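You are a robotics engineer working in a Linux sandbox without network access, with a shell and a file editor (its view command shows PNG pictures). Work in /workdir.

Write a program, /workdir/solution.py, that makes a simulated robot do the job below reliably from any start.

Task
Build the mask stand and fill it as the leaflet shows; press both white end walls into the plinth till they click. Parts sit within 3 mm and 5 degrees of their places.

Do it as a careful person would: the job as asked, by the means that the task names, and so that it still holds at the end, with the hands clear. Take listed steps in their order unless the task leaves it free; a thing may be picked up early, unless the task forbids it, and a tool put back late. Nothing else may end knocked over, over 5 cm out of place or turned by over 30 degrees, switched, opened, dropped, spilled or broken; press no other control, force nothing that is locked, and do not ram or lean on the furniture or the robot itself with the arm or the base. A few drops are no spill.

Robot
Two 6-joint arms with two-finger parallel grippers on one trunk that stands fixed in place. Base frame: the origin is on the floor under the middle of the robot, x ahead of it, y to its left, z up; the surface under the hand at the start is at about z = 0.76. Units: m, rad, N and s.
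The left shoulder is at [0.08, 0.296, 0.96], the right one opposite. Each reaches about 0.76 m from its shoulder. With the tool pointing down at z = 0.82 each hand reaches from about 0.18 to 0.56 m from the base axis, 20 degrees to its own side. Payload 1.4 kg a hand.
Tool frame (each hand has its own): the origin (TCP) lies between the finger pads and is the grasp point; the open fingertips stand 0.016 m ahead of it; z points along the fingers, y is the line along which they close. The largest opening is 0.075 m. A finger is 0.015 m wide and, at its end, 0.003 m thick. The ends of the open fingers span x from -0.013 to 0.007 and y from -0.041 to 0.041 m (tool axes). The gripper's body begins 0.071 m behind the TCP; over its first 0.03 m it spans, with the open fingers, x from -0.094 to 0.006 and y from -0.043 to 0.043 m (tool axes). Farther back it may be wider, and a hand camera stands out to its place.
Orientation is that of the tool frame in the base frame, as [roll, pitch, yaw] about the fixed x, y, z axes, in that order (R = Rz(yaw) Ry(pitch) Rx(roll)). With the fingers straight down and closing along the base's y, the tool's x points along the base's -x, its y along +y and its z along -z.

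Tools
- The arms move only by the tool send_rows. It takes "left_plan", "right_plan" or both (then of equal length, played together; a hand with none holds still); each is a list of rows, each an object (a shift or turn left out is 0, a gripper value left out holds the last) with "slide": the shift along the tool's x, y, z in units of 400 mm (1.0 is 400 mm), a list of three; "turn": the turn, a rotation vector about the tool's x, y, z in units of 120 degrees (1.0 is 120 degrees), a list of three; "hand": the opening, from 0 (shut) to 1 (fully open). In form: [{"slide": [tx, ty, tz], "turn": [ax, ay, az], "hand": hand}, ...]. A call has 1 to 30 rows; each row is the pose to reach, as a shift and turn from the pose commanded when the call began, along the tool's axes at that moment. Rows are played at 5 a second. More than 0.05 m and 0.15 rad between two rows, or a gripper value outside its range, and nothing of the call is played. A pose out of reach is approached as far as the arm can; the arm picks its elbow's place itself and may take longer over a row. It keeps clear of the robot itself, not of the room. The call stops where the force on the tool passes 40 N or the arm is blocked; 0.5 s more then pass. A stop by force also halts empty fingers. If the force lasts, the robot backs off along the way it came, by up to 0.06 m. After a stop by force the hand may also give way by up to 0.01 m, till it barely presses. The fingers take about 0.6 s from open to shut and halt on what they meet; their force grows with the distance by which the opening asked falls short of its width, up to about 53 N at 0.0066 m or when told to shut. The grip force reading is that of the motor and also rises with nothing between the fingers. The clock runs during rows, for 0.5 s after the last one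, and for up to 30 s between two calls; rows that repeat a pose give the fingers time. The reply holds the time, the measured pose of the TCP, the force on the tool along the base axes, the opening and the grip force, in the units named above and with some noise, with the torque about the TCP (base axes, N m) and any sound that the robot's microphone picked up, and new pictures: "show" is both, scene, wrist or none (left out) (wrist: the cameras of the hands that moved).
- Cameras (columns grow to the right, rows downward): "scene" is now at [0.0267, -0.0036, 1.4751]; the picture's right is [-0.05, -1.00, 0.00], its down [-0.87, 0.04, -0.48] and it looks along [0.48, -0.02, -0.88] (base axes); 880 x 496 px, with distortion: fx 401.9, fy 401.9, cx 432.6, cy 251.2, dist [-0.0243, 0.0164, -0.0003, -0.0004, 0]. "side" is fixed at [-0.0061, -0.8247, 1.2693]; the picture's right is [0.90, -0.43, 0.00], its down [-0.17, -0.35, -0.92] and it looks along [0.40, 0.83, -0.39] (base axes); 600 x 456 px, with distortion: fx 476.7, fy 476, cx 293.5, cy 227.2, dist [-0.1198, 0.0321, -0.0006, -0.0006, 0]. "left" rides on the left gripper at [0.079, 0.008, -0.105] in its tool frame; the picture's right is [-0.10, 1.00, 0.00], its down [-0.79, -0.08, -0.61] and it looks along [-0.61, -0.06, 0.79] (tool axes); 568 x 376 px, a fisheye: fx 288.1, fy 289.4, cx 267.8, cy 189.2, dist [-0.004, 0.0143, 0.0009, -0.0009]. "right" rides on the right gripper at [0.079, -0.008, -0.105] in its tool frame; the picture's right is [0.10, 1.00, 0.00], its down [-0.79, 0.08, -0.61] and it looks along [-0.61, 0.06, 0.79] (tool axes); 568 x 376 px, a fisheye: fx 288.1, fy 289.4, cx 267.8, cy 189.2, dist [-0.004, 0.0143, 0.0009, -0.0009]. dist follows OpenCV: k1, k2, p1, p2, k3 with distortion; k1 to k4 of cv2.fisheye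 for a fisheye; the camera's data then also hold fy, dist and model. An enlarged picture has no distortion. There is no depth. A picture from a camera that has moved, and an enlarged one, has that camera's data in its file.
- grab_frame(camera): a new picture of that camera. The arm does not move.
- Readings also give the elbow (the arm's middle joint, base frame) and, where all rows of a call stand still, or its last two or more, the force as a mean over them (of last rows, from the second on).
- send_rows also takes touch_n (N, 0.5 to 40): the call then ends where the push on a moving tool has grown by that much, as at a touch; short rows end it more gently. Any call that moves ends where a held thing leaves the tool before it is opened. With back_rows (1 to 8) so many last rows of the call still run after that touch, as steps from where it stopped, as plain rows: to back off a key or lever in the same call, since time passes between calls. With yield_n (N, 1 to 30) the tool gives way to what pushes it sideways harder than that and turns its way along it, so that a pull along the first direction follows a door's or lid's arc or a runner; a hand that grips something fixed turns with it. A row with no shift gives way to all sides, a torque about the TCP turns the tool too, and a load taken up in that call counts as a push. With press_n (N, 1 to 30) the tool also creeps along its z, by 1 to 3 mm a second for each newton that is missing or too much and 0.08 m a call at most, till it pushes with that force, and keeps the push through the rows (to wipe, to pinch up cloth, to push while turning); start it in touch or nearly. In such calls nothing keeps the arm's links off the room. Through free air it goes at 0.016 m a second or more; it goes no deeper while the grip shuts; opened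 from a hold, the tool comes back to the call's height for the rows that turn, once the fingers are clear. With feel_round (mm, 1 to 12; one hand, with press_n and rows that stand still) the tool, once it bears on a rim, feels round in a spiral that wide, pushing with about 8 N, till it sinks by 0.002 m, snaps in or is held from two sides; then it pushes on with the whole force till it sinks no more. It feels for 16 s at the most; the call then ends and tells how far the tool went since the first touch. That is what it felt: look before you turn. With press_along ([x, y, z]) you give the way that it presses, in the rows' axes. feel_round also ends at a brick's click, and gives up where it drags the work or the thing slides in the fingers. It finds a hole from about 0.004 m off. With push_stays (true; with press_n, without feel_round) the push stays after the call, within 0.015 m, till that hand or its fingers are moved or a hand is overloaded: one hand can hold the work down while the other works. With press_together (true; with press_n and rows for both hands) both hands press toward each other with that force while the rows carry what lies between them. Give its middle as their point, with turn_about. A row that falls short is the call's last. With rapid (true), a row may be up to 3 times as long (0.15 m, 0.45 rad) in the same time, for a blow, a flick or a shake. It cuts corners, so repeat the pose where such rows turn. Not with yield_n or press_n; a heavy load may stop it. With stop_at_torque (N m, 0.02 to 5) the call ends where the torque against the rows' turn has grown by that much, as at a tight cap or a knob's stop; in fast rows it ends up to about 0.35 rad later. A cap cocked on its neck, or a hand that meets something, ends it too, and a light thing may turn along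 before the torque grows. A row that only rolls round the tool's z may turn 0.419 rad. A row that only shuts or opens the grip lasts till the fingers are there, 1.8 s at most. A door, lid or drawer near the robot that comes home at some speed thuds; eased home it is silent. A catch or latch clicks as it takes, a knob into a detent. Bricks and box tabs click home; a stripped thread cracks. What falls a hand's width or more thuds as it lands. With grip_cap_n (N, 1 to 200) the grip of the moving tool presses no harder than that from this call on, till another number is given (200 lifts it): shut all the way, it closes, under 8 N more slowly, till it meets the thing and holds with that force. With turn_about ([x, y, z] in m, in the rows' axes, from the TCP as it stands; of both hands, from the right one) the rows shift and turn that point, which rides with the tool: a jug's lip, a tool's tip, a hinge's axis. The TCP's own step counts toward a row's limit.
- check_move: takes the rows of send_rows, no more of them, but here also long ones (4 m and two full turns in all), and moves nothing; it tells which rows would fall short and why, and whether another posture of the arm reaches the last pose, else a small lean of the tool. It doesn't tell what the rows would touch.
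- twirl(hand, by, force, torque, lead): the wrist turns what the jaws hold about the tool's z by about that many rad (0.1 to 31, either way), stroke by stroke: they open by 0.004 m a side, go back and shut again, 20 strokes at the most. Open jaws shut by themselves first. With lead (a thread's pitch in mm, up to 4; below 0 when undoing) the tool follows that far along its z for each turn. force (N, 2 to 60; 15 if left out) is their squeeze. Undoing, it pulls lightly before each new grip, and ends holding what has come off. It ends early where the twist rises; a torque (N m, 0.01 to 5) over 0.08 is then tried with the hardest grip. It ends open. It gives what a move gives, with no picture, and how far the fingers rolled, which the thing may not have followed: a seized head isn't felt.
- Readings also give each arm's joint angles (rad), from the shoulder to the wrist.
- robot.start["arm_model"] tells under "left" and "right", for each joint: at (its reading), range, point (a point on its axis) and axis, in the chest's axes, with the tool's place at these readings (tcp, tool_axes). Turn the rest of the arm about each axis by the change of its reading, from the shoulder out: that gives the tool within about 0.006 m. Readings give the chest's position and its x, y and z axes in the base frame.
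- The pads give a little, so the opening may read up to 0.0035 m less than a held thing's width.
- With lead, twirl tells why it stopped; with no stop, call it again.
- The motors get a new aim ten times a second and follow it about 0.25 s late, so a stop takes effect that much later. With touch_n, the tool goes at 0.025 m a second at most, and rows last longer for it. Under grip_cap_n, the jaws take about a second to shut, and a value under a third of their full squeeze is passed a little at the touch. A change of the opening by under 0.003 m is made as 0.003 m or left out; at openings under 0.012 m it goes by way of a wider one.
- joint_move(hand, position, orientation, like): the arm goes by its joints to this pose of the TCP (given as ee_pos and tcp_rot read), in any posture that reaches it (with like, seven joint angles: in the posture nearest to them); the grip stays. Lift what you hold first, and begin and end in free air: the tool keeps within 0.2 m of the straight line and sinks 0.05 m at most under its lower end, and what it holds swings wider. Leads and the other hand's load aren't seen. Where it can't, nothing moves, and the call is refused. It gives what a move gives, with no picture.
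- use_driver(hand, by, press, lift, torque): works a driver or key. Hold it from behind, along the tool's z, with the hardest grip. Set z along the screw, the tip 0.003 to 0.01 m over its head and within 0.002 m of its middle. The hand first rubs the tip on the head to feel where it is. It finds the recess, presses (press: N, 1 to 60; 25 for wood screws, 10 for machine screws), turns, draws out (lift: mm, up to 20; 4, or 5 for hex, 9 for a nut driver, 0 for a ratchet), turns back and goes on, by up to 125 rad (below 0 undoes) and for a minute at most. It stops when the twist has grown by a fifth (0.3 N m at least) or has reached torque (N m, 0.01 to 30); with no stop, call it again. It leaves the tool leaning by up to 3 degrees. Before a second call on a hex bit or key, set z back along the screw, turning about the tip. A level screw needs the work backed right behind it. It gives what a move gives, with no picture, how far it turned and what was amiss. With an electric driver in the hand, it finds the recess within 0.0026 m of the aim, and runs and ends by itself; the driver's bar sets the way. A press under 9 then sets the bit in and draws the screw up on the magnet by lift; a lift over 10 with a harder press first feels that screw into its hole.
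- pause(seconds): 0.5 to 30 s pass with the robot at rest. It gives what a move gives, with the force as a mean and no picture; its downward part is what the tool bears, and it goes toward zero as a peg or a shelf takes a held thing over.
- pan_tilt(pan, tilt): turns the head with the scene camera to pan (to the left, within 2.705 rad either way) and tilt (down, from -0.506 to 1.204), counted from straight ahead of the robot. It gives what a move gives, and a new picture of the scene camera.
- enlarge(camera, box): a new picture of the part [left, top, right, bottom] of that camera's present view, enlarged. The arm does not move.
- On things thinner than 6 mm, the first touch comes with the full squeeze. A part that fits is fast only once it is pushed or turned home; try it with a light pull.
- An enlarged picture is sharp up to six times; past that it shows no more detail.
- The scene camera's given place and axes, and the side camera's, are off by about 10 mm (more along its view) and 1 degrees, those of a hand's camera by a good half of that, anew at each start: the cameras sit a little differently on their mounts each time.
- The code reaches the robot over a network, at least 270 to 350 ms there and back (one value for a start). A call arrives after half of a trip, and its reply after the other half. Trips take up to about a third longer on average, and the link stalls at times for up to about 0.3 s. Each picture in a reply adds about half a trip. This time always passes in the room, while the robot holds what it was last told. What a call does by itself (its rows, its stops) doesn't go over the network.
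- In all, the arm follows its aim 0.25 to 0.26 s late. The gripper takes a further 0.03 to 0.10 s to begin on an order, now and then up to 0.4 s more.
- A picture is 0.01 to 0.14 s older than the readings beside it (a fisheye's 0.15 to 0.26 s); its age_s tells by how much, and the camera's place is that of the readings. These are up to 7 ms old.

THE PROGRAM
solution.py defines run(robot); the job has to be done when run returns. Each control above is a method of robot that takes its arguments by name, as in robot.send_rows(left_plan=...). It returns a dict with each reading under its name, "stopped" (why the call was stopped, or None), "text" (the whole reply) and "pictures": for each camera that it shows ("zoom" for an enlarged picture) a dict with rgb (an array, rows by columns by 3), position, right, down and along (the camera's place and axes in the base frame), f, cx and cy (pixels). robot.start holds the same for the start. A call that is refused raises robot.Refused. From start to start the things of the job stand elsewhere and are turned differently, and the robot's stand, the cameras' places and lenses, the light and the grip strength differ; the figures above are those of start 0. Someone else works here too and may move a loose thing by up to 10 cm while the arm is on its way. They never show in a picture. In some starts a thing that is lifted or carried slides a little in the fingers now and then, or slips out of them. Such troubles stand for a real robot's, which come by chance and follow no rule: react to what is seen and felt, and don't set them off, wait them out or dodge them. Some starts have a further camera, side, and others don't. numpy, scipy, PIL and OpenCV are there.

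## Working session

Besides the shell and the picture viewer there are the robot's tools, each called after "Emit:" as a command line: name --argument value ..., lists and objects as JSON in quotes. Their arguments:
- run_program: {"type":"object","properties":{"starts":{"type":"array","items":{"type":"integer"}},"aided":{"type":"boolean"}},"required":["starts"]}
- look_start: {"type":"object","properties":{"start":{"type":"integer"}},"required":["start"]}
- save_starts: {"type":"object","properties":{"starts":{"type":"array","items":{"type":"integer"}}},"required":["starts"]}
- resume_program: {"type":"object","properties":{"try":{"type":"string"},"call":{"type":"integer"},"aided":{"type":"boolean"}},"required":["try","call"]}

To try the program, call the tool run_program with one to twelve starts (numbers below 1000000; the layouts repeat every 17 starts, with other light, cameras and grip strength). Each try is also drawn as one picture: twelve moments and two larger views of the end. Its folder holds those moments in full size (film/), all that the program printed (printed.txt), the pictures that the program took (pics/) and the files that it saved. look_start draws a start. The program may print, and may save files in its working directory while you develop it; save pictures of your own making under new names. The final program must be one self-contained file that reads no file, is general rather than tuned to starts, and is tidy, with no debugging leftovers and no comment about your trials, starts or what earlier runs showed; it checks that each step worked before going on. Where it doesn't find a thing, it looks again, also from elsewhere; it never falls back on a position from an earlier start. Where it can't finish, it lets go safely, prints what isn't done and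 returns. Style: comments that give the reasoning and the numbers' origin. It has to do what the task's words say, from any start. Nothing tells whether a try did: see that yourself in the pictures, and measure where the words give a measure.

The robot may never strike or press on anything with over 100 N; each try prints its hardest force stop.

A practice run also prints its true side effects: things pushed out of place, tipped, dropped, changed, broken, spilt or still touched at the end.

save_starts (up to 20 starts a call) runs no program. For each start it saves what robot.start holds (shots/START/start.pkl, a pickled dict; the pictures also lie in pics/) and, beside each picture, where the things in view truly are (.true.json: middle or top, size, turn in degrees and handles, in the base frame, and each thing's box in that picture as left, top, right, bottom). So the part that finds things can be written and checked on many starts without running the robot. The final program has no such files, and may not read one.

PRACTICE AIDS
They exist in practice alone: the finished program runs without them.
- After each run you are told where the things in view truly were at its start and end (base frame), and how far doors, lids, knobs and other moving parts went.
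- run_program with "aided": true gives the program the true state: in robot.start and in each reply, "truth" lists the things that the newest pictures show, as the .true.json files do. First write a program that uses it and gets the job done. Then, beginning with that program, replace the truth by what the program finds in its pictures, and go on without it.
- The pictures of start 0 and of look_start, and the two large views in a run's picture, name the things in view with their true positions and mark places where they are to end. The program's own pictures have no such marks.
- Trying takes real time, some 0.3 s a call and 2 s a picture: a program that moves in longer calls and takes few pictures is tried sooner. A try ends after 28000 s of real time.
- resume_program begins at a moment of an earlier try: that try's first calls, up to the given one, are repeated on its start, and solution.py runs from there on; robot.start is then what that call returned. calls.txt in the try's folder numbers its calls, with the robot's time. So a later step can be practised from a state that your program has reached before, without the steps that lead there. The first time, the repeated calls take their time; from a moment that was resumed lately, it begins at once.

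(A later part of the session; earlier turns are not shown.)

```bash
cd /workdir; sed -n 1930,2400p /tmp/single.py
```

```text
    thing.T = None
    board, is_part = bench.board, thing in bench.parts
    rolls = [0, 90 * DEG] if is_part else [LEAFLET_LEAN * (thing is bench.leaflet)]
    near = ((bench.plinth, 0.06) if thing is board
            else None if board.T is None else (board, 0.2 if is_part else 0.3))
    search = Search(view, thing, bench.things, board)
    bodies = [view.camera, bench.plinth, thing]
    before = best = [body.T for body in bodies]
    highest = 0
    for guess in sum((search.candidates(roll, is_part, near, bench.rng) for roll in rolls), []):
        set_poses(bodies, before[:2] + [guess])
        if thing is board:
            fit = bench.aim_head(view, 1)
        else:
            riders = [t for t in bench.things if thing in (t, t.carrier)]
            fit = Fit([view], riders, bench.things, [thing], [bench.prior(thing)])
        (count, share), (odds, hue) = fit.support(), search.judge(thing.T)
        if any(alike(thing.T, T) for T in thing.refuted):
            odds /= 2
        # Walls and panels come upright in holders on the board. Beside it, the
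        # leaflet's white rim or the wood's grain can pass for one of them, and
        # one that is half hidden can pass for one that leans.
        astray = thing in bench.walls + bench.panels and not (
            bench.over(board, thing) and thing.T[2, 2] > 0.98)
        merit = odds * share * hue * (0.5 if astray else 1)
        # Real finds reach at least a third more than these limits.
        if (count > 45 and share > (0.6 if is_part else 0.45) and hue > 0.3
                and odds > 28 and merit > highest):
            highest, best = merit, [body.T for body in bodies]
    set_poses(bodies, best)
    return highest > 0


def look_at(bench, arm, target):
    """Hold the open hand well above all parts, its camera on a point."""
    bearing = heading(target - arm.chain.shoulder)
    hands = np.array([at(*target) @ spin(Z, bearing + yaw * DEG) @ spin(Y, -tilt * DEG)
                      @ DOWN @ at(0.045, 0, -0.23)
                      for yaw in (0, -25, 25) for tilt in (20, 30, 10, 40, 0)])
    bench.park(bench.other(arm))
    costs = awkwardness(arm, hands, arm.WIDEST, bench.obstacles(arm), 15 * MM)
    if costs.min() == np.inf:
        raise Trouble(f"the {arm.side} hand can't look there")
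    bench.travel(arm, hands[np.argmin(costs + 0.02 * np.arange(len(hands)))], arm.WIDEST)


def find_board(bench):
    """Find the plinth, the board under it and the leaflet behind them; turn
    the head if they are not in view."""
    for aim in (None, (0, 1.0), (0.4, 0.9), (-0.4, 0.9), (0, 0.7)):
        if aim:
            reply = bench.robot.call("pan_tilt", pan=aim[0], tilt=aim[1])
            bench.lens = reply["pictures"]["scene"]
            bench.head.T = camera_pose(bench.lens)
        view = bench.head_view()
        if identify(bench, bench.plinth, view) and identify(bench, bench.board, view):
            identify(bench, bench.leaflet, view)
            return
    raise Trouble("the plinth and its board are not to be seen")


def get_ready(bench):
    """Find everything, and learn how cameras and arms sit in the room."""
    bench.park_both()
    find_board(bench)
    view = bench.board_view()
    bench.aim_head(view, 0.3)
    for part in bench.search_order:
        identify(bench, part, view)
    bench.aim_head(view, 0.2)
    for arm, side in zip(bench.arms, (1, -1)):
        for y in (0.06, 0.14, 0):
            with suppress(Trouble):
                look_at(bench, arm, apply(bench.plinth.T, [0, side * y, 0]))
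                if bench.calibrate_mount(arm, bench.hand_view(arm)):
                    break
        bench.look(arm, [bench.plinth])


def drop_stale(bench, view):
    """Follow the loose things that have shifted, and forget those that are
    gone. What is mostly hidden tells nothing."""
    for thing in [bench.plinth] + bench.parts:
        if thing.T is None or thing.carrier or bench.holder(thing):
            continue
        seen = [t for t in bench.things if thing in (t, t.carrier)]
        for prior in (Prior(thing, thing.T, 0.01, 0.01), bench.prior(thing, 2)):
            fit = Fit([view], seen, bench.things, [thing], [prior])
            count, share = fit.support()
            if count < 30 or fit.pins(thing, 0.6) or share > 0.6 and len(seen) > 1:
                break
        else:
            thing.T = None


def survey(bench):
    """Bring all poses up to date. What the scene camera can't find is looked
    for with the hands' cameras, along both sides of the board."""
    bench.park_both()
    view = bench.board_view()
    drop_stale(bench, view)

    def search(view):
        for thing in [bench.plinth] + bench.search_order:
            if thing.local is None:
                identify(bench, thing, view)
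        return all(thing.local is not None for thing in [bench.plinth] + bench.parts)

    if search(view):
        return
    for x, y in ((0, -0.3), (0.17, -0.1), (0.17, 0.1), (0.05, 0.28), (-0.1, 0.05), (-0.15, -0.2)):
        arm = bench.left if y > 0 else bench.right
        if arm.load:
            continue
        with suppress(Trouble):
            look_at(bench, arm, apply(bench.board.T, [x, y, 0]))
            bench.look(arm)
            if search(bench.hand_view(arm, bench.WIDE_BOX)):
                return


# --------------------------------------------- working with the fingertips

# The shut fingers in the tool's frame: they are 5.5 mm thick together at their
# end, and a third more for each millimetre behind it.
SHUT_FINGERS = np.vstack([FINGER_SIDE + np.outer(
    side * (2.75 * MM + (16 * MM - FINGER_SIDE[:, 2]) / 6), Y) for side in (-1, 1)])
FINGER_RIDGES = np.array(list(product((0, 0.37), (-1 / 6, 1 / 6), [1])))  # towards the end
TIP = np.array([1.5, 0, 16]) * MM
HARDEST_PRESS = 37  # N as the arm reads it; the robot stops at 40


def touching(turns, spot, normal, among=True):
    """Poses of the hand, so turned, that have their fingertips over a spot and
    just touch the plane through it. Only some points of the fingers may count."""
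    heights = (SHUT_FINGERS - TIP) @ turns[:, :3, :3].transpose(0, 2, 1) @ normal
    hands = turns.copy()
    hands[:, :3, 3] = (spot - turns[:, :3, :3] @ TIP
                       - np.outer(np.where(among, heights, 0).min(1), normal))
    return hands


def choose_finger(bench, wall):
    """The free arm that can best press on a wall, and its hand's pose. Off the
    middle it takes up to twice the force, so the notch is the best place."""
    ways = []
    for y, z, along, yaws in ((0, 120, 8, (0, 180)), (-28, 130, 15, range(0, 360, 45)),
                              (28, 130, 15, range(0, 360, 45))):
        leans = np.array(list(product(along * np.arange(-2, 3), range(-45, 46, 15), yaws)))
        hands = wall.T @ touching(np.array([spin(X, a) @ spin(Y, b) @ spin(Z, c) @ DOWN
                                            for a, b, c in leans * DEG]),
                                  np.array([0, y, z]) * MM, Z)
        for arm in (arm for arm in bench.arms if not arm.load):
            obstacles = bench.obstacles(arm, [wall], parked=True)
            # The farther out an arm has to reach, the softer it is.
            costs = (abs(y) / 10 + (leans[:, 0] / 1.5 / along) ** 2 + (leans[:, 1] / 25) ** 2
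                     + np.linalg.norm(wall.T[:2, 3] - arm.chain.shoulder[:2]) / 0.05 + sum(
                         awkwardness(arm, at(z=z) @ hands, 0, obstacles) for z in (0.002, 0.03)))
            ways += [(cost, arm, hand) for cost, hand in zip(costs, hands) if cost < np.inf]
    if not ways:
        raise Trouble(f"no hand can press on the {wall.name}")
    return min(ways, key=lambda way: way[0])[1:]


def press_down(bench, arm, most):
    """Press straight down, 4 N harder each time, till a click is heard or the
    hand reads the most that is allowed. Returns the force that was reached."""
    rest, (turns, give) = arm.q + arm.sag, arm.bend(-Z, apply(arm.hand, TIP))
    heard = len(bench.robot.sounds)
    # What the aim leads by, in newtons; up to a third of that is lost on the way.
    lead, felt, longest = 0, 0, min(1.5 * most, 0.19 / np.linalg.norm(give))
    while felt < most - 1.5 and lead < longest and "snap" not in bench.robot.sounds[heard:]:
        more = 4 if lead else 12
        if (lead + more) * turns[1] > 0.19:
            # A shoulder that trails by more counts as blocked, and is stopped
            # half a second later. If a click is owing, the rest comes at once.
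            if bench.robot.latched == 2:
                break
            more = np.inf
        more = min(more, most - felt, longest - lead + 0.1)
        try:
            arm.play(rest + np.outer(lead + more * np.array([0.5, 1, 1, 1, 1]), turns))
        except Trouble:
            arm.regain()
            lead, felt = 0, felt + 0.8 * more
            break
        lead, felt = lead + more, np.linalg.norm(arm.reply[arm.side + "_contact_force"])
    arm.play(rest + np.outer(np.linspace(lead, 0, 5)[1:], turns))
    return felt


def press_on(bench, wall, most):
    """Press on a wall with shut fingers. Returns the force that was reached."""
    if wall.T is None:
        raise Trouble("the plinth is not to be seen")
    arm, hand = choose_finger(bench, wall)
    spot = inverse(wall.T) @ hand
    bench.park(bench.other(arm))
    bench.travel(arm, at(z=0.025) @ hand, 0)
    bench.look(arm, [bench.plinth, wall], bench.with_plinth(wall))
    # The fingers settle 6 mm over the wall's top, and creep down from there.
    hover = at(z=wall.shape.high[2] + 0.006 - apply(spot, TIP)[2]) @ wall.T @ spot
    for allowed in (0.7, 1.0, 1.3):
        arm.glide(hover, 0.005)
        if np.linalg.norm(gap(hover, arm.hand)[:2]) < allowed * MM:
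            break
    arm.creep(arm.joints(line(arm.hand, at(z=-0.003) @ wall.T @ spot, 0.002, 0.01)))
    resting = arm.hand
    force = press_down(bench, arm, most)
    arm.creep(arm.joints(line(resting, at(z=0.025) @ resting, 0.005, 0.01)))
    return force


def click_walls(bench, anyway=False):
    """See to it that both walls have clicked and stay so.

    A nudge at a wall's top can spring its catch. That is heard but can't be
    seen, so after a pop both walls are in doubt. A wall is cleared by a click;
    or, as a click may go unheard, by staying silent under a much harder press
    than it took at first.
    """
    robot, doubtful = bench.robot, bench.walls
    if robot.latched == 2 and not anyway:
        return
    # While one hand is full, the other may be too far off to succeed.
    for attempt in range(2 if any(arm.load for arm in bench.arms) else 6):
        for wall in doubtful:
            robot.sounds.clear()
            ample, force = min(wall.click_force + 8, HARDEST_PRESS - 4), 0
            try:
                force = press_on(bench, wall, HARDEST_PRESS if attempt else ample + 3)
            except Trouble as trouble:
                with suppress(Trouble):
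                    survey(bench)
            if "snap" in robot.sounds and wall.click_force == np.inf:
                wall.click_force = force or HARDEST_PRESS
            if "pop" in robot.sounds:
                doubtful = bench.walls
            firm = attempt and force > ample and wall.click_force < np.inf
            if robot.sounds[-1] == "snap" if robot.sounds else firm:
                doubtful = [other for other in doubtful if other is not wall]
            if robot.latched == 2 and (attempt or not anyway):
                return
        if robot.latched == 2 or not doubtful:
            robot.latched = 2
            return
    raise Trouble("the walls don't both click")


def lying(bench, part):
    """The board's far edge, the pose of a lying bundle as seen from there,
    and the two lower corners of its foot, the nearer one first. Top and foot
    are alike, so the side towards the board is taken for the foot."""
    edge, middle = bench.board.T @ at(BOARD.high[0]), at(*part.shape.middle)
    T = max((inverse(edge) @ part.T @ middle @ flip @ inverse(middle)
             for flip in [at()] + [spin(axis, np.pi) for axis in (X, Y, Z)]),
            key=lambda T: T[0, 2] - T[2, 0] + T[0, 0] + T[2, 2])
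    part.T = edge @ T
    corners = apply(T, part.shape.high * [[1, -1, 0], [1, 1, 0]])
    return edge, T, corners[np.argsort(corners[:, 0])]


# A stroke of the fingers: the spot on a bundle's side where they bear and that
# side's normal, the poses that the bundle goes through, and the force in each.
Stroke = namedtuple("Stroke", "spot normal poses forces")
CLAMP = 4  # N, several times its weight, keeps a bundle between edge and fingers


def shove(bench, part):
    """The stroke that lays a bundle square to the board's far edge and just
    beyond it. Where the leaflet leaves no room, it goes sideways instead."""
    edge, T, corners = lying(bench, part)
    long, yaw = part.shape.high[1], heading(T[:3, 1]) - 90 * DEG
    # A bar that is pushed near one end turns about the far third of its length.
    pivot = np.array([0.3, 0.7]) @ corners
    ahead = max(0.008 - pivot[0], 0)
    goal = at(ahead) @ turned_about(pivot, Z, -yaw) @ T
    lever = long ** 2 / 3 * yaw / max(goal[0, 3] - T[0, 3], MM)
    spot, normal = np.clip(lever, 0.02 - long, long - 0.02) * Y, -Z
    leaflet = bench.leaflet
    if leaflet.T is not None and Boxes.riding(edge @ goal, part.shape.bounds).clearance(
            Boxes.riding(leaflet.T, LEAFLET.bounds))[0] < 0.003:
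        sheet, own = (apply(inverse(edge), thing.corners)[:, 1] for thing in (leaflet, part))
        side = np.copysign(1, own.mean() - sheet.mean())  # the leaflet's nearer end
        far = min((side * sheet).max() + 0.012 - (side * own).min(), 0.09)
        goal = T @ at(y=side * far)
        spot, normal = part.shape.middle - side * long * Y, -side * Y
    poses = edge @ np.array([T] + line(T, goal, 0.003, 0.03))
    return Stroke(spot, normal, poses, np.zeros((len(poses), 3)))


def tip_up(bench, part):
    """The stroke that draws a bundle's foot square against the board's edge
    and tips it over that, to 75 degrees at first."""
    edge, T, corners = lying(bench, part)
    rise, yaw = np.arcsin(T[2, 2]), heading(T[:3, 1]) - 90 * DEG
    slide = max(corners[0, 0] - BOARD_THICK * MM * np.tan(rise), 0)
    poses = [T] + line(T, at(-slide) @ T, 0.003, 1)
    poses += [turned_about(corners[0] - slide * X, Z, -angle) @ poses[-1]
              for angle in np.linspace(0, yaw, int(abs(yaw) / 0.02) + 2)[1:]]
    tipping = [spin(Y, -angle) @ poses[-1] for angle in np.linspace(0, 75 * DEG - rise, 30)]
    sizes = CLAMP * np.r_[np.zeros(len(poses)), np.linspace(0, 1, 5), np.ones(30)]
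    poses = np.array(poses + tipping[:1] * 5 + tipping)
    # The fingers bear 15 mm below the upper face; less where the bundle leans
    # on the leaflet and leaves them little room. To save reach, they bear up to
    # an eighth of its length off the middle, towards the nearer shoulder; any
    # more, and its other end slides down the edge.
    aside = min(apply(inverse(part.T), [arm.chain.shoulder for arm in bench.arms])[:, 1], key=abs)
    spot = np.array([-MM - 0.01 * np.sin(rise), np.clip(aside / 5, *part.shape.bounds[:, 1] / 4),
                     part.shape.high[2]])
    towards = -unit((poses @ at(*spot))[:, :3, 3] * [1, 0, 1]) @ edge[:3, :3].T
    return Stroke(spot, Z, edge @ poses, sizes[:, None] * towards)


def next_stroke(bench, part):
    _, T, corners = lying(bench, part)
    on_board = corners[0, 0] < 0 and corners[0, 2] > -BOARD_THICK * MM / 2
    return shove if on_board or abs(T[0, 1]) > np.sin(16 * DEG) else tip_up


def stroking(part, stroke, T, turns):
    """The poses of the hand, so turned, while the bundle is in a pose."""
    turns = inverse(T) @ turns
    beside = ((SHUT_FINGERS - TIP) @ turns[:, 0, :3].T).T + stroke.spot[0] > part.shape.low[0]
    return T @ touching(turns, stroke.spot, stroke.normal, beside)


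def hand_turns(bench, part):
    """For each arm, ways to turn its hand that lean away from its shoulder."""
    return {arm: np.array([
        spin(Z, heading(part.T[:3, 3] - arm.chain.shoulder) + swing * DEG)
        @ spin(Y, -tilt * DEG) @ spin(Z, yaw * DEG) @ DOWN for swing, tilt, yaw in product(
            range(-45, 46, 15), range(0, 61, 3), range(-90, 91, 15))]) for arm in bench.arms}


def choose_stroker(bench, part, stroke, choices):
    """The arm for a stroke, and how its hand is turned throughout. It has to
    lean forward to reach, but fingers that overhang the bundle's upper edge at
    a slope near 40 degrees slide over it. They may brush the leaflet, which is
    light enough to give way."""
    found, first = [], stroke.poses[0]
    body = np.vstack([HAND_BODY, HAND_CAMERA])
    for arm, turns in choices.items():
        obstacles = bench.obstacles(arm, [part], parked=True)
        firm = bench.obstacles(arm, [part, bench.leaflet], parked=True)
        ridges = FINGER_RIDGES @ (inverse(first) @ turns)[:, :3, :3].transpose(0, 2, 1)
        slope = np.arctan2(ridges @ stroke.normal, ridges @ X).max(1).clip(0)
        costs = (slope / (25 * DEG)) ** 4 + awkwardness(
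            arm, stroking(part, stroke, first, turns) @ at(z=-0.04), 0, obstacles, -0.005)
        for T in stroke.poses[np.linspace(0, len(stroke.poses) - 1, 5).astype(int)]:
            can = np.isfinite(costs)
            if can.any():
                hands = stroking(part, stroke, T, turns[can])
                room = Boxes.riding(hands, body).clearance(Boxes.riding(T, part.shape.bounds))
                costs[can] += np.where(room > 0.006, (
                    awkwardness(arm, hands, 0, firm, -MM)
                    + awkwardness(arm, hands, 0, obstacles, -0.025) / 3) / 3, np.inf)
        found.append((costs.min(), arm, turns[costs.argmin()], slope[costs.argmin()]))
    cost, arm, turn, slope = min(found, key=lambda way: way[0])
    if cost == np.inf:
        raise Trouble(f"no hand can get at the lying {part.name}")
    return arm, turn[None]


def size_up(bench, arm, part):
    """Fit a bundle that is being tipped, and may be ten degrees off. Its foot
    bears on the board's edge, so it can only turn about that and slide on it."""
    views = [bench.hand_view(arm), bench.head_view(part.corners, 30)]
    hand = Prior(arm.camera, arm.camera.T, 2, 0.5)
    for deg, tries in ((7, 300), (2, 60)):
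        T = lying(bench, part)[1]
        x, _, z = apply(inverse(T), T[1, 3] * Y)
        part.T = part.T @ at(z=z)
        fit = Fit(views, bench.things, bench.things, [part, arm.camera],
                  [hand, Prior(part, part.T, (2, 2, 0.3), (0.3, deg, 1), about=at(x))], tries)
    return fit.shows(part, 0.65)


def set_upright(bench, arm, part, aim):
    """Go on tipping by sight, from the joints' present aim. The bundle will
    stand up to 13 mm over the edge. It falls back from 4 degrees outward, and
    also on the rebound from 1 degree inward; so it is left a degree short."""
    for _ in range(5):
        if not size_up(bench, arm, part):
            return
        edge, T, corners = lying(bench, part)
        short = np.arctan2(T[0, 2], T[2, 2]) - DEG
        tip = apply(inverse(edge) @ arm.hand, TIP)
        if not 1.5 * DEG < abs(short) < 45 * DEG:
            return
        short *= 0.85  # it goes easier towards the end
        turns = [spin(Y, -angle) for angle in np.linspace(0, short, int(abs(short) / 0.03) + 3)]
        q = arm.joints([shifted(arm.hand, edge[:3, :3] @ (apply(R, tip) - tip)) for R in turns])
        arm.creep(aim + q - q[0], aim)
        aim, part.T = aim + q[-1] - q[0], edge @ turns[-1] @ T


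def make_stroke(bench, part):
    kind = next_stroke(bench, part)
    arm, turn = choose_stroker(bench, part, kind(bench, part), hand_turns(bench, part))

    def over_start(height):
        """The hand's pose so high over a spot 4 mm beside the stroke's start."""
        stroke = kind(bench, part)
        return shifted(stroking(part, stroke, part.T, turn)[0],
                       0.004 * part.T[:3, :3] @ stroke.normal + height * Z)

    bench.park(bench.other(arm))
    bench.travel(arm, way_out(arm, over_start(0.015), 0, bench.obstacles(arm), 0.035), 0)
    bench.confirm(arm, part)
    if next_stroke(bench, part) is not kind:
        return
    # The tremor that settles the hand must not shake the leaflet, or a bundle
    # that leans on it sinks. So the hand settles 15 mm up and creeps from there.
    for allowed in (1.5, 2, 3):
        # The looks may show that the arm has less reach than its readings tell.
        hinge = unit(np.cross(part.T[:3, 3] - arm.chain.shoulder, Z))
        turn = choose_stroker(bench, part, kind(bench, part), {arm: np.array(
            [spin(hinge, lean * DEG) @ turn[0] for lean in range(0, 10, 2)])})[1]
        arm.glide(over_start(0.015), 0.005)
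        bench.look(arm, [part], part.corners)
        if np.linalg.norm(gap(over_start(0.015), arm.hand)[:2]) < allowed * MM:
            break
    # Friction may hold a stretched arm several millimetres too high.
    height = 0
    for _ in range(3):
        arm.creep(arm.joints(line(arm.hand, over_start(height), 0.002, 0.01)))
        above = gap(over_start(0), arm.hand)[2]
        print("start0", gap(over_start(0), arm.hand)[:3] / MM, arm.q[2])
        if above < 2 * MM:
            break
        height -= min(above, 5 * MM)
    stroke = kind(bench, part)
    hands = np.vstack([stroking(part, stroke, T, turn) for T in stroke.poses])
    q = arm.joints(hands) + arm.bend(stroke.forces, apply(arm.hand, TIP))[0]
    arm.creep(q)
    part.T = stroke.poses[-1]
    # Fingers that have slipped off have sprung away by their lead.
    if kind is tip_up and apart(hands[-1], arm.hand)[0] < 0.018:
        set_upright(bench, arm, part, q[-1])
    clear = shifted(arm.hand, 0.01 * part.T[:3, :3] @ stroke.normal)
    arm.creep(arm.joints([arm.hand] * 2 + line(arm.hand, clear, 0.001, 1)))
    arm.creep(arm.joints(line(clear, way_out(arm, clear, 0, bench.obstacles(arm), 0.035), 0.005, 1)))
    part.T = None
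    survey(bench)
    identify(bench, bench.leaflet, bench.head_view())


def stand_up(bench, part):
    """A bundle that lies flat is too big for the fingers. It is stood up
    against the 10 mm step at the board's far edge."""
    for _ in range(6):
        if part.T is not None and part.T[2, 2] < 0.7:
            make_stroke(bench, part)
    if part.T is None or part.T[2, 2] < 0.7:
        raise Trouble(f"the {part.name} does not stand up")


# -------------------------------------------------------- taking and fitting

GENTLE_GRIP = 20  # N: neither crushes a bundle nor bends a panel edge to edge
TOLERANCE = 3 * MM  # as the task gives it


def home_in(bench, arm, part, hand, allowances):
    """Go to a pose in a part's frame, and put that right by a look. Each
    settling lands a little differently, so a few may be tried."""
    arm.glide(part.T @ hand, 0.008)
    bench.confirm(arm, part)
    for allowed in allowances:
        if apart(arm.hand, part.T @ hand)[0] > allowed * MM:
```

```bash
cd /workdir; sed -n 2400,2881p /tmp/single.py
```

```text
        if apart(arm.hand, part.T @ hand)[0] > allowed * MM:
            arm.glide(part.T @ hand)


def feel_for(bench, arm, part, closing):
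    """Take the fingertips down to the floor round a part that lies flat. One
    that is to go into a notch comes down as far short of it as the room allows,
    so as not to land on the part, and then slides in till it shoves the part.
    Where there was too little room, that makes some for the next attempt."""
    inward = np.sign(part.shape.middle[2] - closing[2, 3]) * (abs(closing[1, 1]) > 0.7)
    for short in (5, 2.5, 0, -2.5, -5):
        landing = at(z=-short * MM * inward) @ closing
        if Boxes.riding(at(z=0.004) @ part.T @ landing, finger_boxes(arm.opening)).clearance(
                bench.obstacles(arm, [part]))[0] > MM:
            break
    over = at(np.copysign(part.shape.size[0] + 0.004, part.T[2, 0]))
    home_in(bench, arm, part, over @ landing, (0.6, 0.8, 1.2))

    def height():
        return gap(part.T @ closing, arm.hand)[2]

    depth = 2 * MM
    arm.glide(at(z=-depth) @ part.T @ landing, 0.002, tremor=1.5, free=False)
    # From here on a tremor would kick the part away.
    for _ in range(3):
        depth += np.clip(height(), 0, 4 * MM)
        aim = at(z=-depth) @ part.T @ at(z=8 * MM * inward) @ landing
        arm.creep(arm.joints(line(arm.hand, aim, 0.001, 0.01)))
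        if height() < 2 * MM:
            break
    beyond = inward * (inverse(part.T) @ arm.hand - closing)[2, 3] - 2 * MM
    part.T = part.T @ at(z=inward * max(beyond, 0))
    if height() > 4.5 * MM:
        raise Trouble(f"the fingers don't get down beside the {part.name}")


def reach_for(bench, arm, part, closing, opening):
    """Bring the open fingers round a part."""
    bench.travel(arm, way_out(arm, part.T @ closing, opening, bench.obstacles(arm), 0.065),
                 opening)
    bench.confirm(arm, part)
    if abs(part.T[2, 0]) > 0.7 and not bench.holder(part):
        feel_for(bench, arm, part, closing)
    else:
        home_in(bench, arm, part, closing, [1.5])


def shut_on(bench, arm, part, hold):
    """Shut the fingers on a part and make sure that they hold it. The pads
    bring it into their plane; within that, it stays as it was met."""
    off = gap(at(), inverse(part.T @ hold) @ arm.hand) * [1, 0, 1, 0, 1, 0]
    arm.grip = hold @ nudged(at(), off)
    gentle = part in bench.bundles or part in bench.panels and arm.width > 0.01
    for _ in range(2):
        with suppress(Trouble):  # a part that rocks may halt them
            arm.set_opening(0, grip_cap_n=GENTLE_GRIP if gentle else 200)
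            break
    arm.note(bench.robot.call("pause", seconds=0.8))
    if not arm.holds():
        raise Trouble(f"the fingers missed the {part.name}")
    arm.load, part.T = part, arm.hand @ inverse(arm.grip)


def draw_into_line(arm, part, hold, lean):
    """Tip a bundle into line with a leaning hand, 4 degrees at a time, and
    narrow the fingers as it comes. Shut at once, they would squirt it out."""
    angles = np.linspace(0, lean, abs(lean) // 4 + 1)
    for angle, T in [(angle, tipped(part, angle)) for angle in angles]:
        with suppress(Trouble):  # the robot may take its rocking for a loss
            arm.creep(arm.joints([T @ leaning(hold, lean - angle)]))
            arm.set_opening(span(part, lean - angle) + 6 * MM)
        part.T = T


def span(part, lean):
    """The opening that a leaning hand needs for a part, at a grip of middling depth."""
    return part.shape.size[0] + 0.045 * abs(lean * DEG)


def close_on(bench, arm, part, grips, hold):
    arm.width, arm.play_room = grips.width, grips.play
    shut_on(bench, arm, part, hold)


def look_at_load(bench, arm):
    if not any(bench.look(arm, [], arm.load.corners, loose).shows(arm.load, 0.6)
               for loose in (2, 8)):
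        raise Trouble(f"the {arm.load.name} can't be seen in the hand")


def take(bench, part, arm, grips, hold, lean):
    closing = leaning(hold, lean)
    bench.park(bench.other(arm))
    opening = roomiest_opening(at(z=0.012 * (part.T[2, 2] < 0.7)) @ part.T @ closing,
                               span(part, lean) if lean else grips.width,
                               bench.obstacles(arm, [part]), grips.play)
    reach_for(bench, arm, part, closing, opening)
    part.origin = part.T
    if lean:
        draw_into_line(arm, part, hold, lean)
    close_on(bench, arm, part, grips, hold)
    if not bench.on_plinth(part):
        # 30 mm clears the 16 mm blocks that parts stand between.
        arm.glide(shifted(arm.hand, 0.03 * Z), 0.005, tremor=1.5)
    look_at_load(bench, arm)
    if apart(arm.grip, hold)[0] > 0.009 and not lean:
        set_down(bench, arm)
        raise Trouble(f"the {part.name} slid in the fingers")


def open_up(bench, arm):
    part, arm.load = arm.load, None
    arm.set_opening(roomiest_opening(arm.hand, arm.width, bench.obstacles(arm, [part]),
                                     arm.play_room))


def let_go(bench, arm):
    if arm.load:
        open_up(bench, arm)
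    away = way_out(arm, arm.hand, arm.opening, bench.obstacles(arm), 0.06)
    arm.creep(arm.joints(line(arm.hand, away, 0.006, 0.02)))


def set_down(bench, arm):
    """Lower the held part onto the spot that it was taken from, and let go."""
    arm.glide(at(z=-0.002) @ arm.load.origin @ arm.grip, 0.004, tremor=1.5, free=False)
    arm.load.T = arm.load.origin
    let_go(bench, arm)


def hand_over(bench, plan, giver, hold, meeting):
    part, taker = giver.load, bench.other(giver)
    lift_clear(bench, giver)
    bench.park(taker)
    bench.travel(giver, meeting @ giver.grip)
    look_at_load(bench, giver)
    reach_for(bench, taker, part, hold, plan.fine.width + 2 * plan.fine.play)
    close_on(bench, taker, part, plan.fine, hold)
    let_go(bench, giver)
    bench.park(giver)
    look_at_load(bench, taker)


def foot_of(part, goal):
    """Where the two ends of a part's foot are, less where they should be."""
    ends = np.outer([-1, 1], Y) * part.shape.high[1]
    return apply(inverse(goal) @ part.T, ends) - ends


def look_at_stand(bench, arm, loose=1):
    """See the held part and the stand together. Tells whether both showed."""
    for loose in (loose, 4):
        fit = bench.look(arm, [bench.plinth], bench.with_plinth(arm.load), loose)
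        if fit.shows(arm.load) and fit.shows(bench.plinth):
            return True
    return False


def bring(bench, arm, way, touching=False):
    """Move the held part through poses that are given in the plinth's frame.
    The catch of a wall springs at a nudge of 1 N, so walls are touched softly."""
    hands = [arm.hand]
    for T in way:
        hands += line(hands[-1], bench.plinth.T @ T @ arm.grip, 0.002, 0.01)
    # On these short ways the elbow may be a little straighter than elsewhere.
    if arm.spare(hands).min() < -0.12:
        raise Trouble(f"the {arm.side} arm can't reach that far")
    if touching and arm.load not in bench.walls:
        arm.creep(arm.joints(hands[1:]))
    else:
        arm.follow(arm.joints(hands[1:]), tremor=1.5, free=not touching)


def line_up(bench, arm, T):
    """Hover with the part's foot as near to a pose as friction allows: each
    settling lands within about a millimetre, so try a few."""
    for allowed in (0.4, 0.5, 0.6, 0.8, 1.0):
        bring(bench, arm, [T])
        miss = foot_of(arm.load, bench.plinth.T @ T)
        if abs(miss * [1, 0.6, 0]).max() < allowed * MM:
            break


def steer(bench, arm, way):
    """Take a wall's foot through some poses in its slot. Where it is held up,
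    the soft arm yields sideways too and wedges it askew. So each miss is made
    up for as if it were sag, which adds up to 2 N a time. Along the slot a
    miss is meant: it keeps the wall against the slot's end."""
    sag = arm.sag.copy()
    try:
        for T in way:
            for _ in range(4):
                bring(bench, arm, [T])
                miss = foot_of(arm.load, bench.plinth.T @ T)
                if (abs(miss) < np.array([1, 5.5, 2]) * MM).all():
                    break
    finally:
        arm.sag = sag


def lift_clear(bench, arm):
    """If the held part is in the stand, draw it straight up and out."""
    part = arm.load
    now = inverse(bench.plinth.T) @ part.T
    rise = part.place[2, 3] + part.entry + 0.015 - now[2, 3]
    if bench.on_plinth(part) and rise > 0:
        bring(bench, arm, [at(z=rise) @ now], touching=True)


def enter(bench, arm):
    """Carry the held part to the stand and get its foot into the opening.

    A slot has only 0.5 mm of play. So a wall goes in with its nearer corner
    first and 4 mm short of the slot's end. That corner is swept across the
    slot till it drops in, slides up to the end, and the wall is set upright.
    """
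    part = arm.load
    end = -np.sign(part.place[0, 1]) * (part in bench.walls)
    corner = at(y=end * part.shape.high[1])

    def lowered(depth, across=0, short=4, tilt=WALL_TILT):
        return (part.place @ at(across * MM, -end * short * MM, part.mouth - depth * MM)
                @ corner @ spin(X, -end * tilt) @ inverse(corner))

    def foot():
        return foot_of(part, bench.plinth.T @ lowered(0, 0, 0, 0))

    def look(loose=1):
        if not look_at_stand(bench, arm, loose):
            raise Trouble(f"the {part.name} and the plinth can't both be seen")

    lift_clear(bench, arm)
    bench.travel(arm, bench.plinth.T @ at(z=part.entry + 0.02) @ part.place @ arm.grip)
    look(loose=3)
    # The straighter the elbow, the more the hand's height scatters.
    hover = np.interp(arm.q[2], (0.6, 1.5), (7, 3))
    dip = [lowered(-hover), lowered(hover + 3)]
    if end:
        # A corner that bears on the plinth skids the way that the arm yields;
        # friction holds back 40 % of that or more.
        yields = arm.bend(Z, (part.T @ corner)[:3, 3])[1]
        skid = np.clip(0.6 * yields @ part.T[:3, 0] / yields[2], -0.35, 0.35)
        side = np.copysign(1.5, skid)
        dip = [lowered(-hover, -side), lowered(2, -side - 2 * skid),
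               lowered(9, 2 * side - 9 * skid)]
    bring(bench, arm, [at(z=part.entry - part.mouth + 0.002) @ dip[0]])
    # Should the pictures mislead, later attempts aim a little to each side.
    for aside in ((0, 0), (0, 0), (0, 0), (1, 0), (-1, 0), (0, 1), (0, -1), (2, 0), (-2, 0)):
        way = np.array(dip) @ at(*np.array(aside) * MM)
        look()
        line_up(bench, arm, way[0])
        bring(bench, arm, way[1:], touching=True)
        if foot()[:, 2].min() < -0.002:
            if end:
                steer(bench, arm, [lowered(6, short=-3.5), lowered(8, short=-3.5, tilt=0)])
            else:
                bring(bench, arm, [lowered(10)], touching=True)
            look()
            # A panel that is further off than half its groove's width has missed it.
            if foot()[:, 2].max() < -0.003 and (part not in bench.panels
                                                or abs(foot()[:, 0]).max() < 2.6 * MM):
                return
        bring(bench, arm, [at(z=0.003) @ dip[0]], touching=True)
        if not end and bench.robot.latched < 2:
            raise Trouble(f"the {part.name} has sprung a wall's catch")
    raise Trouble(f"the {part.name} does not go in")


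def descend(bench, arm):
    """Lower the held part in stages, so that a jam or a slide in the fingers
    is noticed before the soft arm pushes hard. The hand trails its aim on the
    way down, so each stage aims lower by what the last one fell short."""
    part, lag = arm.load, 0.0
    # Walls are pressed the last bit of the way; bundles are first centred.
    end = at(z=part.drop + 3 * MM * (part in bench.walls + bench.bundles)) @ part.place

    def height():
        return foot_of(part, bench.plinth.T @ end)[:, 2].mean()

    for _ in range(12):
        if height() < 2 * MM + lag / 3:
            return
        aim = max(height() - 0.028, 0) - lag
        bring(bench, arm, [at(z=aim) @ end], touching=True)
        lag = max(height() - aim, 0)
        look_at_stand(bench, arm)
        if lag > 0.014:
            break
    if height() > 7 * MM:
        raise Trouble(f"the {part.name} jams")


def misfit(bench, part, views):
    """Fit a part that rests in the stand. Tells how far its middle is off its
    place and how it is turned, in the plinth's axes; None if it doesn't show."""
    cameras = [view.camera for view in views if view.camera is not bench.head]
    priors = [Prior(camera, camera.T, 1, 0.3) for camera in cameras]
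    # A bundle stands flat on the plinth; the rest sit in close fits.
    freedom = np.array([(1, 1, 0.1), (0.1, 0.1, 0.5)] if part in bench.bundles
                       else [(0.4, 0.4, 1), (0.5, 0.2, 0.2)])
    for spread in (3 * freedom, 8 * freedom, [8, 4]):
        part.T = bench.plinth.T @ part.place
        fit = Fit(views, bench.things, bench.things, cameras + [bench.plinth, part],
                  priors + [bench.prior(bench.plinth, 0.5),
                            Prior(part, part.place, *spread, bench.plinth)], 100)
        if fit.shows(part, 0.6):
            middle = at(*part.shape.middle)
            return gap(part.place @ middle, inverse(bench.plinth.T) @ part.T @ middle)
    return None


def within(miss, far, turned):
    return np.linalg.norm(miss[:3]) < far and np.linalg.norm(miss[3:]) < turned


def centre(bench, arm):
    """A bundle has play all round, so only the hand can put it right. It may
    rock as it is let go, so it is measured with the fingers open. If it is
    off, it is lifted by 2 mm, where nothing drags on it, and moved."""
    part, aim = arm.load, arm.load.place
    for allowed in (1.0, 1.0, 1.3, 1.3, 1.6, np.inf):
        line_up(bench, arm, at(z=0.002) @ aim)
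        bring(bench, arm, [at(z=-0.002) @ aim], touching=True)
        open_up(bench, arm)
        reckoned = part.T
        miss = misfit(bench, part, bench.far_views(arm, bench.with_plinth(part)))
        if miss is None or within(miss, allowed * MM, 2 * allowed * DEG):
            return
        # Part of each miss is chance, so only 70 % of it is made up for.
        aim, part.T = nudged(aim, -0.7 * miss * [1, 1, 0, 0, 0, 1]), reckoned
        shut_on(bench, arm, part, arm.grip)


def check_seat(bench, arm, part, allowed):
    """Measure from all sides how a part sits that has just been let go. If
    it is off by more than allowed, it counts as loose again."""
    near = bench.hand_view(arm)
    bench.locate_hand(arm, near)
    bench.park(arm)
    miss = misfit(bench, part, [near] + bench.far_views(arm, bench.with_plinth(part)))
    if miss is None or not within(miss, allowed, 3.5 * DEG):
        part.ride_on(None)
        raise Trouble(f"the {part.name} does not sit in its place")
    if part not in bench.bundles:
        part.local = part.place  # close fits are truer than the pictures


def get_hold(bench, part, failures):
    """Have the part in a hand that can place it. A grip in which it has
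    failed twice is changed, if the other hand can take over."""
    plan = Plan(bench, part, failures)
    arm = bench.holder(part)
    if arm and failures >= 2 and (meeting := plan.meeting(arm)):
        hand_over(bench, plan, arm, *meeting)
    if not arm:
        if bench.on_plinth(part):
            plan.places = [(place, drop) for place, drop in plan.places if not part.either_way
                           or (bench.plinth.T @ place)[:3, 0] @ part.T[:3, 0] > 0]
        take(bench, part, *plan.first_grip())
    for _ in range(3):
        arm = bench.holder(part)
        # The true grip is a little off the planned one, so be more lenient now.
        costs = plan.placing(arm, arm.grip[None], least_gap=-MM, margin=0.03)
        if costs.min() < np.inf and arm.width == plan.fine.width:
            part.place, part.drop = plan.places[costs.argmin()]
            return arm
        if not (meeting := plan.meeting(arm)):
            break
        hand_over(bench, plan, arm, *meeting)
    raise Trouble(f"no hand gets a good grip on the {part.name}")


def deal_walls(bench):
    """The two walls are alike, so the one farther left goes to the left slot."""
    left, right = bench.walls
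    if (all(wall.T is not None and not bench.holder(wall) and not bench.on_plinth(wall)
            for wall in bench.walls) and left.T[1, 3] < right.T[1, 3]):
        left.T, right.T = right.T, left.T


def install(bench, part, failures):
    survey(bench)
    deal_walls(bench)
    if part.T is None or bench.plinth.T is None:
        raise Trouble(f"the {part.name} or the plinth is not to be seen")
    if part in bench.bundles and not bench.holder(part):
        stand_up(bench, part)
    arm = get_hold(bench, part, failures)
    if (abs(foot_of(part, bench.plinth.T @ part.place)) > (0.008, 0.02, part.mouth - 0.003)).any():
        enter(bench, arm)
    descend(bench, arm)
    # The pictures measure to about a millimetre, so first leave that in hand.
    allowed = TOLERANCE - MM * (failures < 2)
    if part in bench.walls:
        # It is left standing on its catch, up to 3 mm high, to be pressed later.
        allowed += 3 * MM
    elif part in bench.bundles:
        centre(bench, arm)
    part.ride_on(bench.plinth)
    part.local = part.place
    let_go(bench, arm)
    check_seat(bench, arm, part, allowed)


# ------------------------------------------------------------------ the job

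ATTEMPTS = 8  # for each part


def recover(bench, arm):
    """After a mishap: note if the load has left the hand, and free the fingers."""
    arm.note(bench.robot.call("pause", seconds=1.0))
    if arm.adrift:
        arm.regain()
    if arm.load and not arm.holds():
        arm.load.T, arm.load = None, None
    if not arm.load and arm.opening > 2 * MM:
        arm.set_opening(min(arm.opening + 0.012, arm.WIDEST))
    elif arm.load and bench.plinth.T is not None:
        lift_clear(bench, arm)


def attempt(bench, action, *arguments):
    """Try an action. If it goes wrong, make both arms safe and tell why."""
    try:
        action(bench, *arguments)
    except Trouble as trouble:
        for arm in bench.arms:
            with suppress(Trouble):
                recover(bench, arm)
        return trouble
    return None


def build(bench):
    get_ready(bench)
    # Lying bundles are stood up first, while there are no walls yet to knock.
    attempt(bench, survey)
    for part in bench.bundles:
        attempt(bench, stand_up, part)
    for step in bench.steps:
        failures = Counter()

        def urgency(part):
            """Within a step the order is free. A difficult part waits its
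            turn, unless it is in a hand or left in the others' way."""
            return not bench.holder(part), failures[part] - 3 * bench.on_plinth(part)

        while todo := [part for part in step if not part.carrier]:
            part = min(todo, key=urgency)
            if trouble := attempt(bench, install, part, failures[part]):
                failures[part] += 1
                if step is not bench.walls:
                    attempt(bench, click_walls)
                if failures[part] == ATTEMPTS:
                    raise trouble
        # A catch that is sprung later on gets more tries after each step. In
        # case a pop went unheard, both walls get one more press at the end.
        trouble = attempt(bench, click_walls, step is bench.steps[-1])
        if trouble and any(wall.click_force == np.inf for wall in bench.walls):
            raise trouble


def run(robot):
    bench = Bench(robot)
    try:
        build(bench)
    except Trouble as trouble:
        print(f"Not finished: {trouble}.")
    for arm in bench.arms:
        with suppress(Trouble):
            if arm.load:
                bench.travel(arm, at(z=0.025) @ arm.load.origin @ arm.grip)
                set_down(bench, arm)
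    with suppress(Trouble):
        bench.park_both()
    for part in bench.parts:
        if not part.carrier:
            print(f"Not done: the {part.name} is not in its place.")
    if bench.robot.latched < 2:
        print("Not done: not both walls were heard to click and stay so.")
```

```bash
cd /workdir; grep -n 'print(' src/*.py; cat dev/flow.py; cat dev/ed.py; cat dev/ev.sh; awk 'length>100' /tmp/single.py | wc -l; awk 'length>88' /tmp/single.py | wc -l
```

```text
src/80_grips.py:225:        print("plan", part.name, "%.1f" % least)
src/85_survey.py:26:        print("cand", thing.name, count, "%.2f %.0f %.2f" % (share, odds, hue), thing.T[:3, 3] / MM, "%.2f" % thing.T[2, 2])
src/85_survey.py:100:            print("stale", thing.name, count, share)
src/87_fingertips.py:69:        print("push", arm.side, round(lead), round(felt))
src/87_fingertips.py:90:    print("touch", arm.side, apply(spot, TIP) / MM, spot[:3, 2], gap(wall.T @ spot, arm.hand)[:3] / MM)
src/87_fingertips.py:94:    print("again", wall.name, arm.side[0], force)
src/87_fingertips.py:117:                print("trouble", trouble)
src/87_fingertips.py:202:    print("lying", corners.ravel() / MM, T[:3, 2])
src/87_fingertips.py:246:    print("stroker", arm.side, "%.1f" % cost, turn[:3, 2], turn[:3, 0], "slope %.0f" % (slope / DEG))
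src/87_fingertips.py:263:    print("sized", "%d %.2f" % fit.support(part))
src/87_fingertips.py:277:        print("short", round(short / DEG, 1), corners.ravel() / MM, apply(inverse(T), tip) / MM)
src/87_fingertips.py:311:        print("start", gap(over_start(0.015), arm.hand)[:3] / MM, part.T[:3, 2])
src/87_fingertips.py:319:        print("start0", gap(over_start(0), arm.hand)[:3] / MM, arm.q[2])
src/87_fingertips.py:327:    print("end", gap(hands[-1], arm.hand)[:3] / MM)
src/90_steps.py:38:    print("floor", short, gap(part.T @ closing, arm.hand)[:3] / MM)
src/90_steps.py:44:        print("floor", gap(part.T @ closing, arm.hand)[:3] / MM)
src/90_steps.py:150:    print("handover", giver.side, meeting[:3, 3], meeting[:3, 2], hold[:3, 3] / MM)
src/90_steps.py:212:                print("steer", miss.ravel() / MM)
src/90_steps.py:264:        print("skid", round(skid, 2), round(hover))
src/90_steps.py:272:        print("dip", foot().ravel() / MM)
src/90_steps.py:279:            print("in", foot().ravel() / MM)
src/90_steps.py:308:        print("stage", round(aim / MM), round(lag / MM, 1), foot_of(part, bench.plinth.T @ part.place).ravel() / MM)
src/90_steps.py:328:        print("seat", part.name, "%d %.2f" % fit.support(part), gap(part.place, inverse(bench.plinth.T) @ part.T) / np.repeat([MM, DEG], 3))
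src/90_steps.py:389:            print("drop", part.drop)
src/99_run.py:26:        print("trouble", trouble)
src/99_run.py:68:        print(f"Not finished: {trouble}.")
src/99_run.py:78:            print(f"Not done: the {part.name} is not in its place.")
src/99_run.py:80:        print("Not done: not both walls were heard to click and stay so.")
import sys; sys.path.insert(0,'/workdir/dev')
import shim; from shim import *
def run(robot): full(robot)
def sub(path, old, new, count=1):
    path='/workdir/src/'+path; s=open(path).read()
    assert old in s, (path, old[:60])
    open(path,'w').write(s.replace(old,new,count))
def between(path,a,b,new):
    path='/workdir/src/'+path; s=open(path).read(); i=s.index(a); j=s.index(b,i) if b else len(s)
    open(path,'w').write(s[:i]+new+s[j:])
#!/bin/bash
# events of a run, on one line
for r in "$@"; do echo "--- $r"; grep -v "^[0-9]\|\] look\|^cand\|checkpoint\|^touch\|^push" /workdir/runs/$r/log.txt | python3 -c "
import sys,re
o=[]
for l in sys.stdin:
    l=' '.join(l.split())
    v=[float(x) for x in re.findall(r'-?\d[\d.]*',l)]
    if l.startswith(('dip','in ')): l='%s%.0f'%(l[0],min(v[2],v[5]) if l[0]=='d' else max(v[2],v[5]))
    if l.startswith('stage'): l='s%.0f'%((v[4]+v[7])/2)
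    if l.startswith('steer'): l='^' if max(v[2],v[5])>5 else '.'
    if l.startswith('lying'): rise=v[-1]; continue
    if l.startswith('stroker'): st='<%s r%.2f sl%.0f>'%(l[8],rise,v[-1]); continue
    if l.startswith(('start','sized','floor')): continue
    if l.startswith('end '): l=st+('SLIP' if abs(v[0])+abs(v[2])>30 else 'end')
    if l.startswith('truth'): continue
    if l.startswith('short'): l='sh%.0f(%.0f,%.0f)'%(v[0],v[1],v[4])
    if l.startswith('again'): l='P%s%s%.0f'%(l[6],l.split()[3].upper(),v[0])
    if l.startswith('handover'): l='handover'
    if l.startswith('plan'): l='plan'+l.split()[-1]
    if l=='drop 0': continue
    if l.startswith('seat'): l='S(%.1f %.1f %.1f%s)'%(*v[2:5],' !%.2f'%v[1] if v[1]<.75 else '')
    l=l.replace('heard: ','').replace('; the commanded pose is now the measured one','').replace('== t=','\n ').replace(\"'\",'')
    l=re.sub(r'^\[\d+\] (snap|pop)',r'\1',l)
    if 'trouble' in l and 'was stopped' in l: continue
    o.append(l)
print(' '.join(o))" | cut -c1-${W:-400}; done
1
74
```

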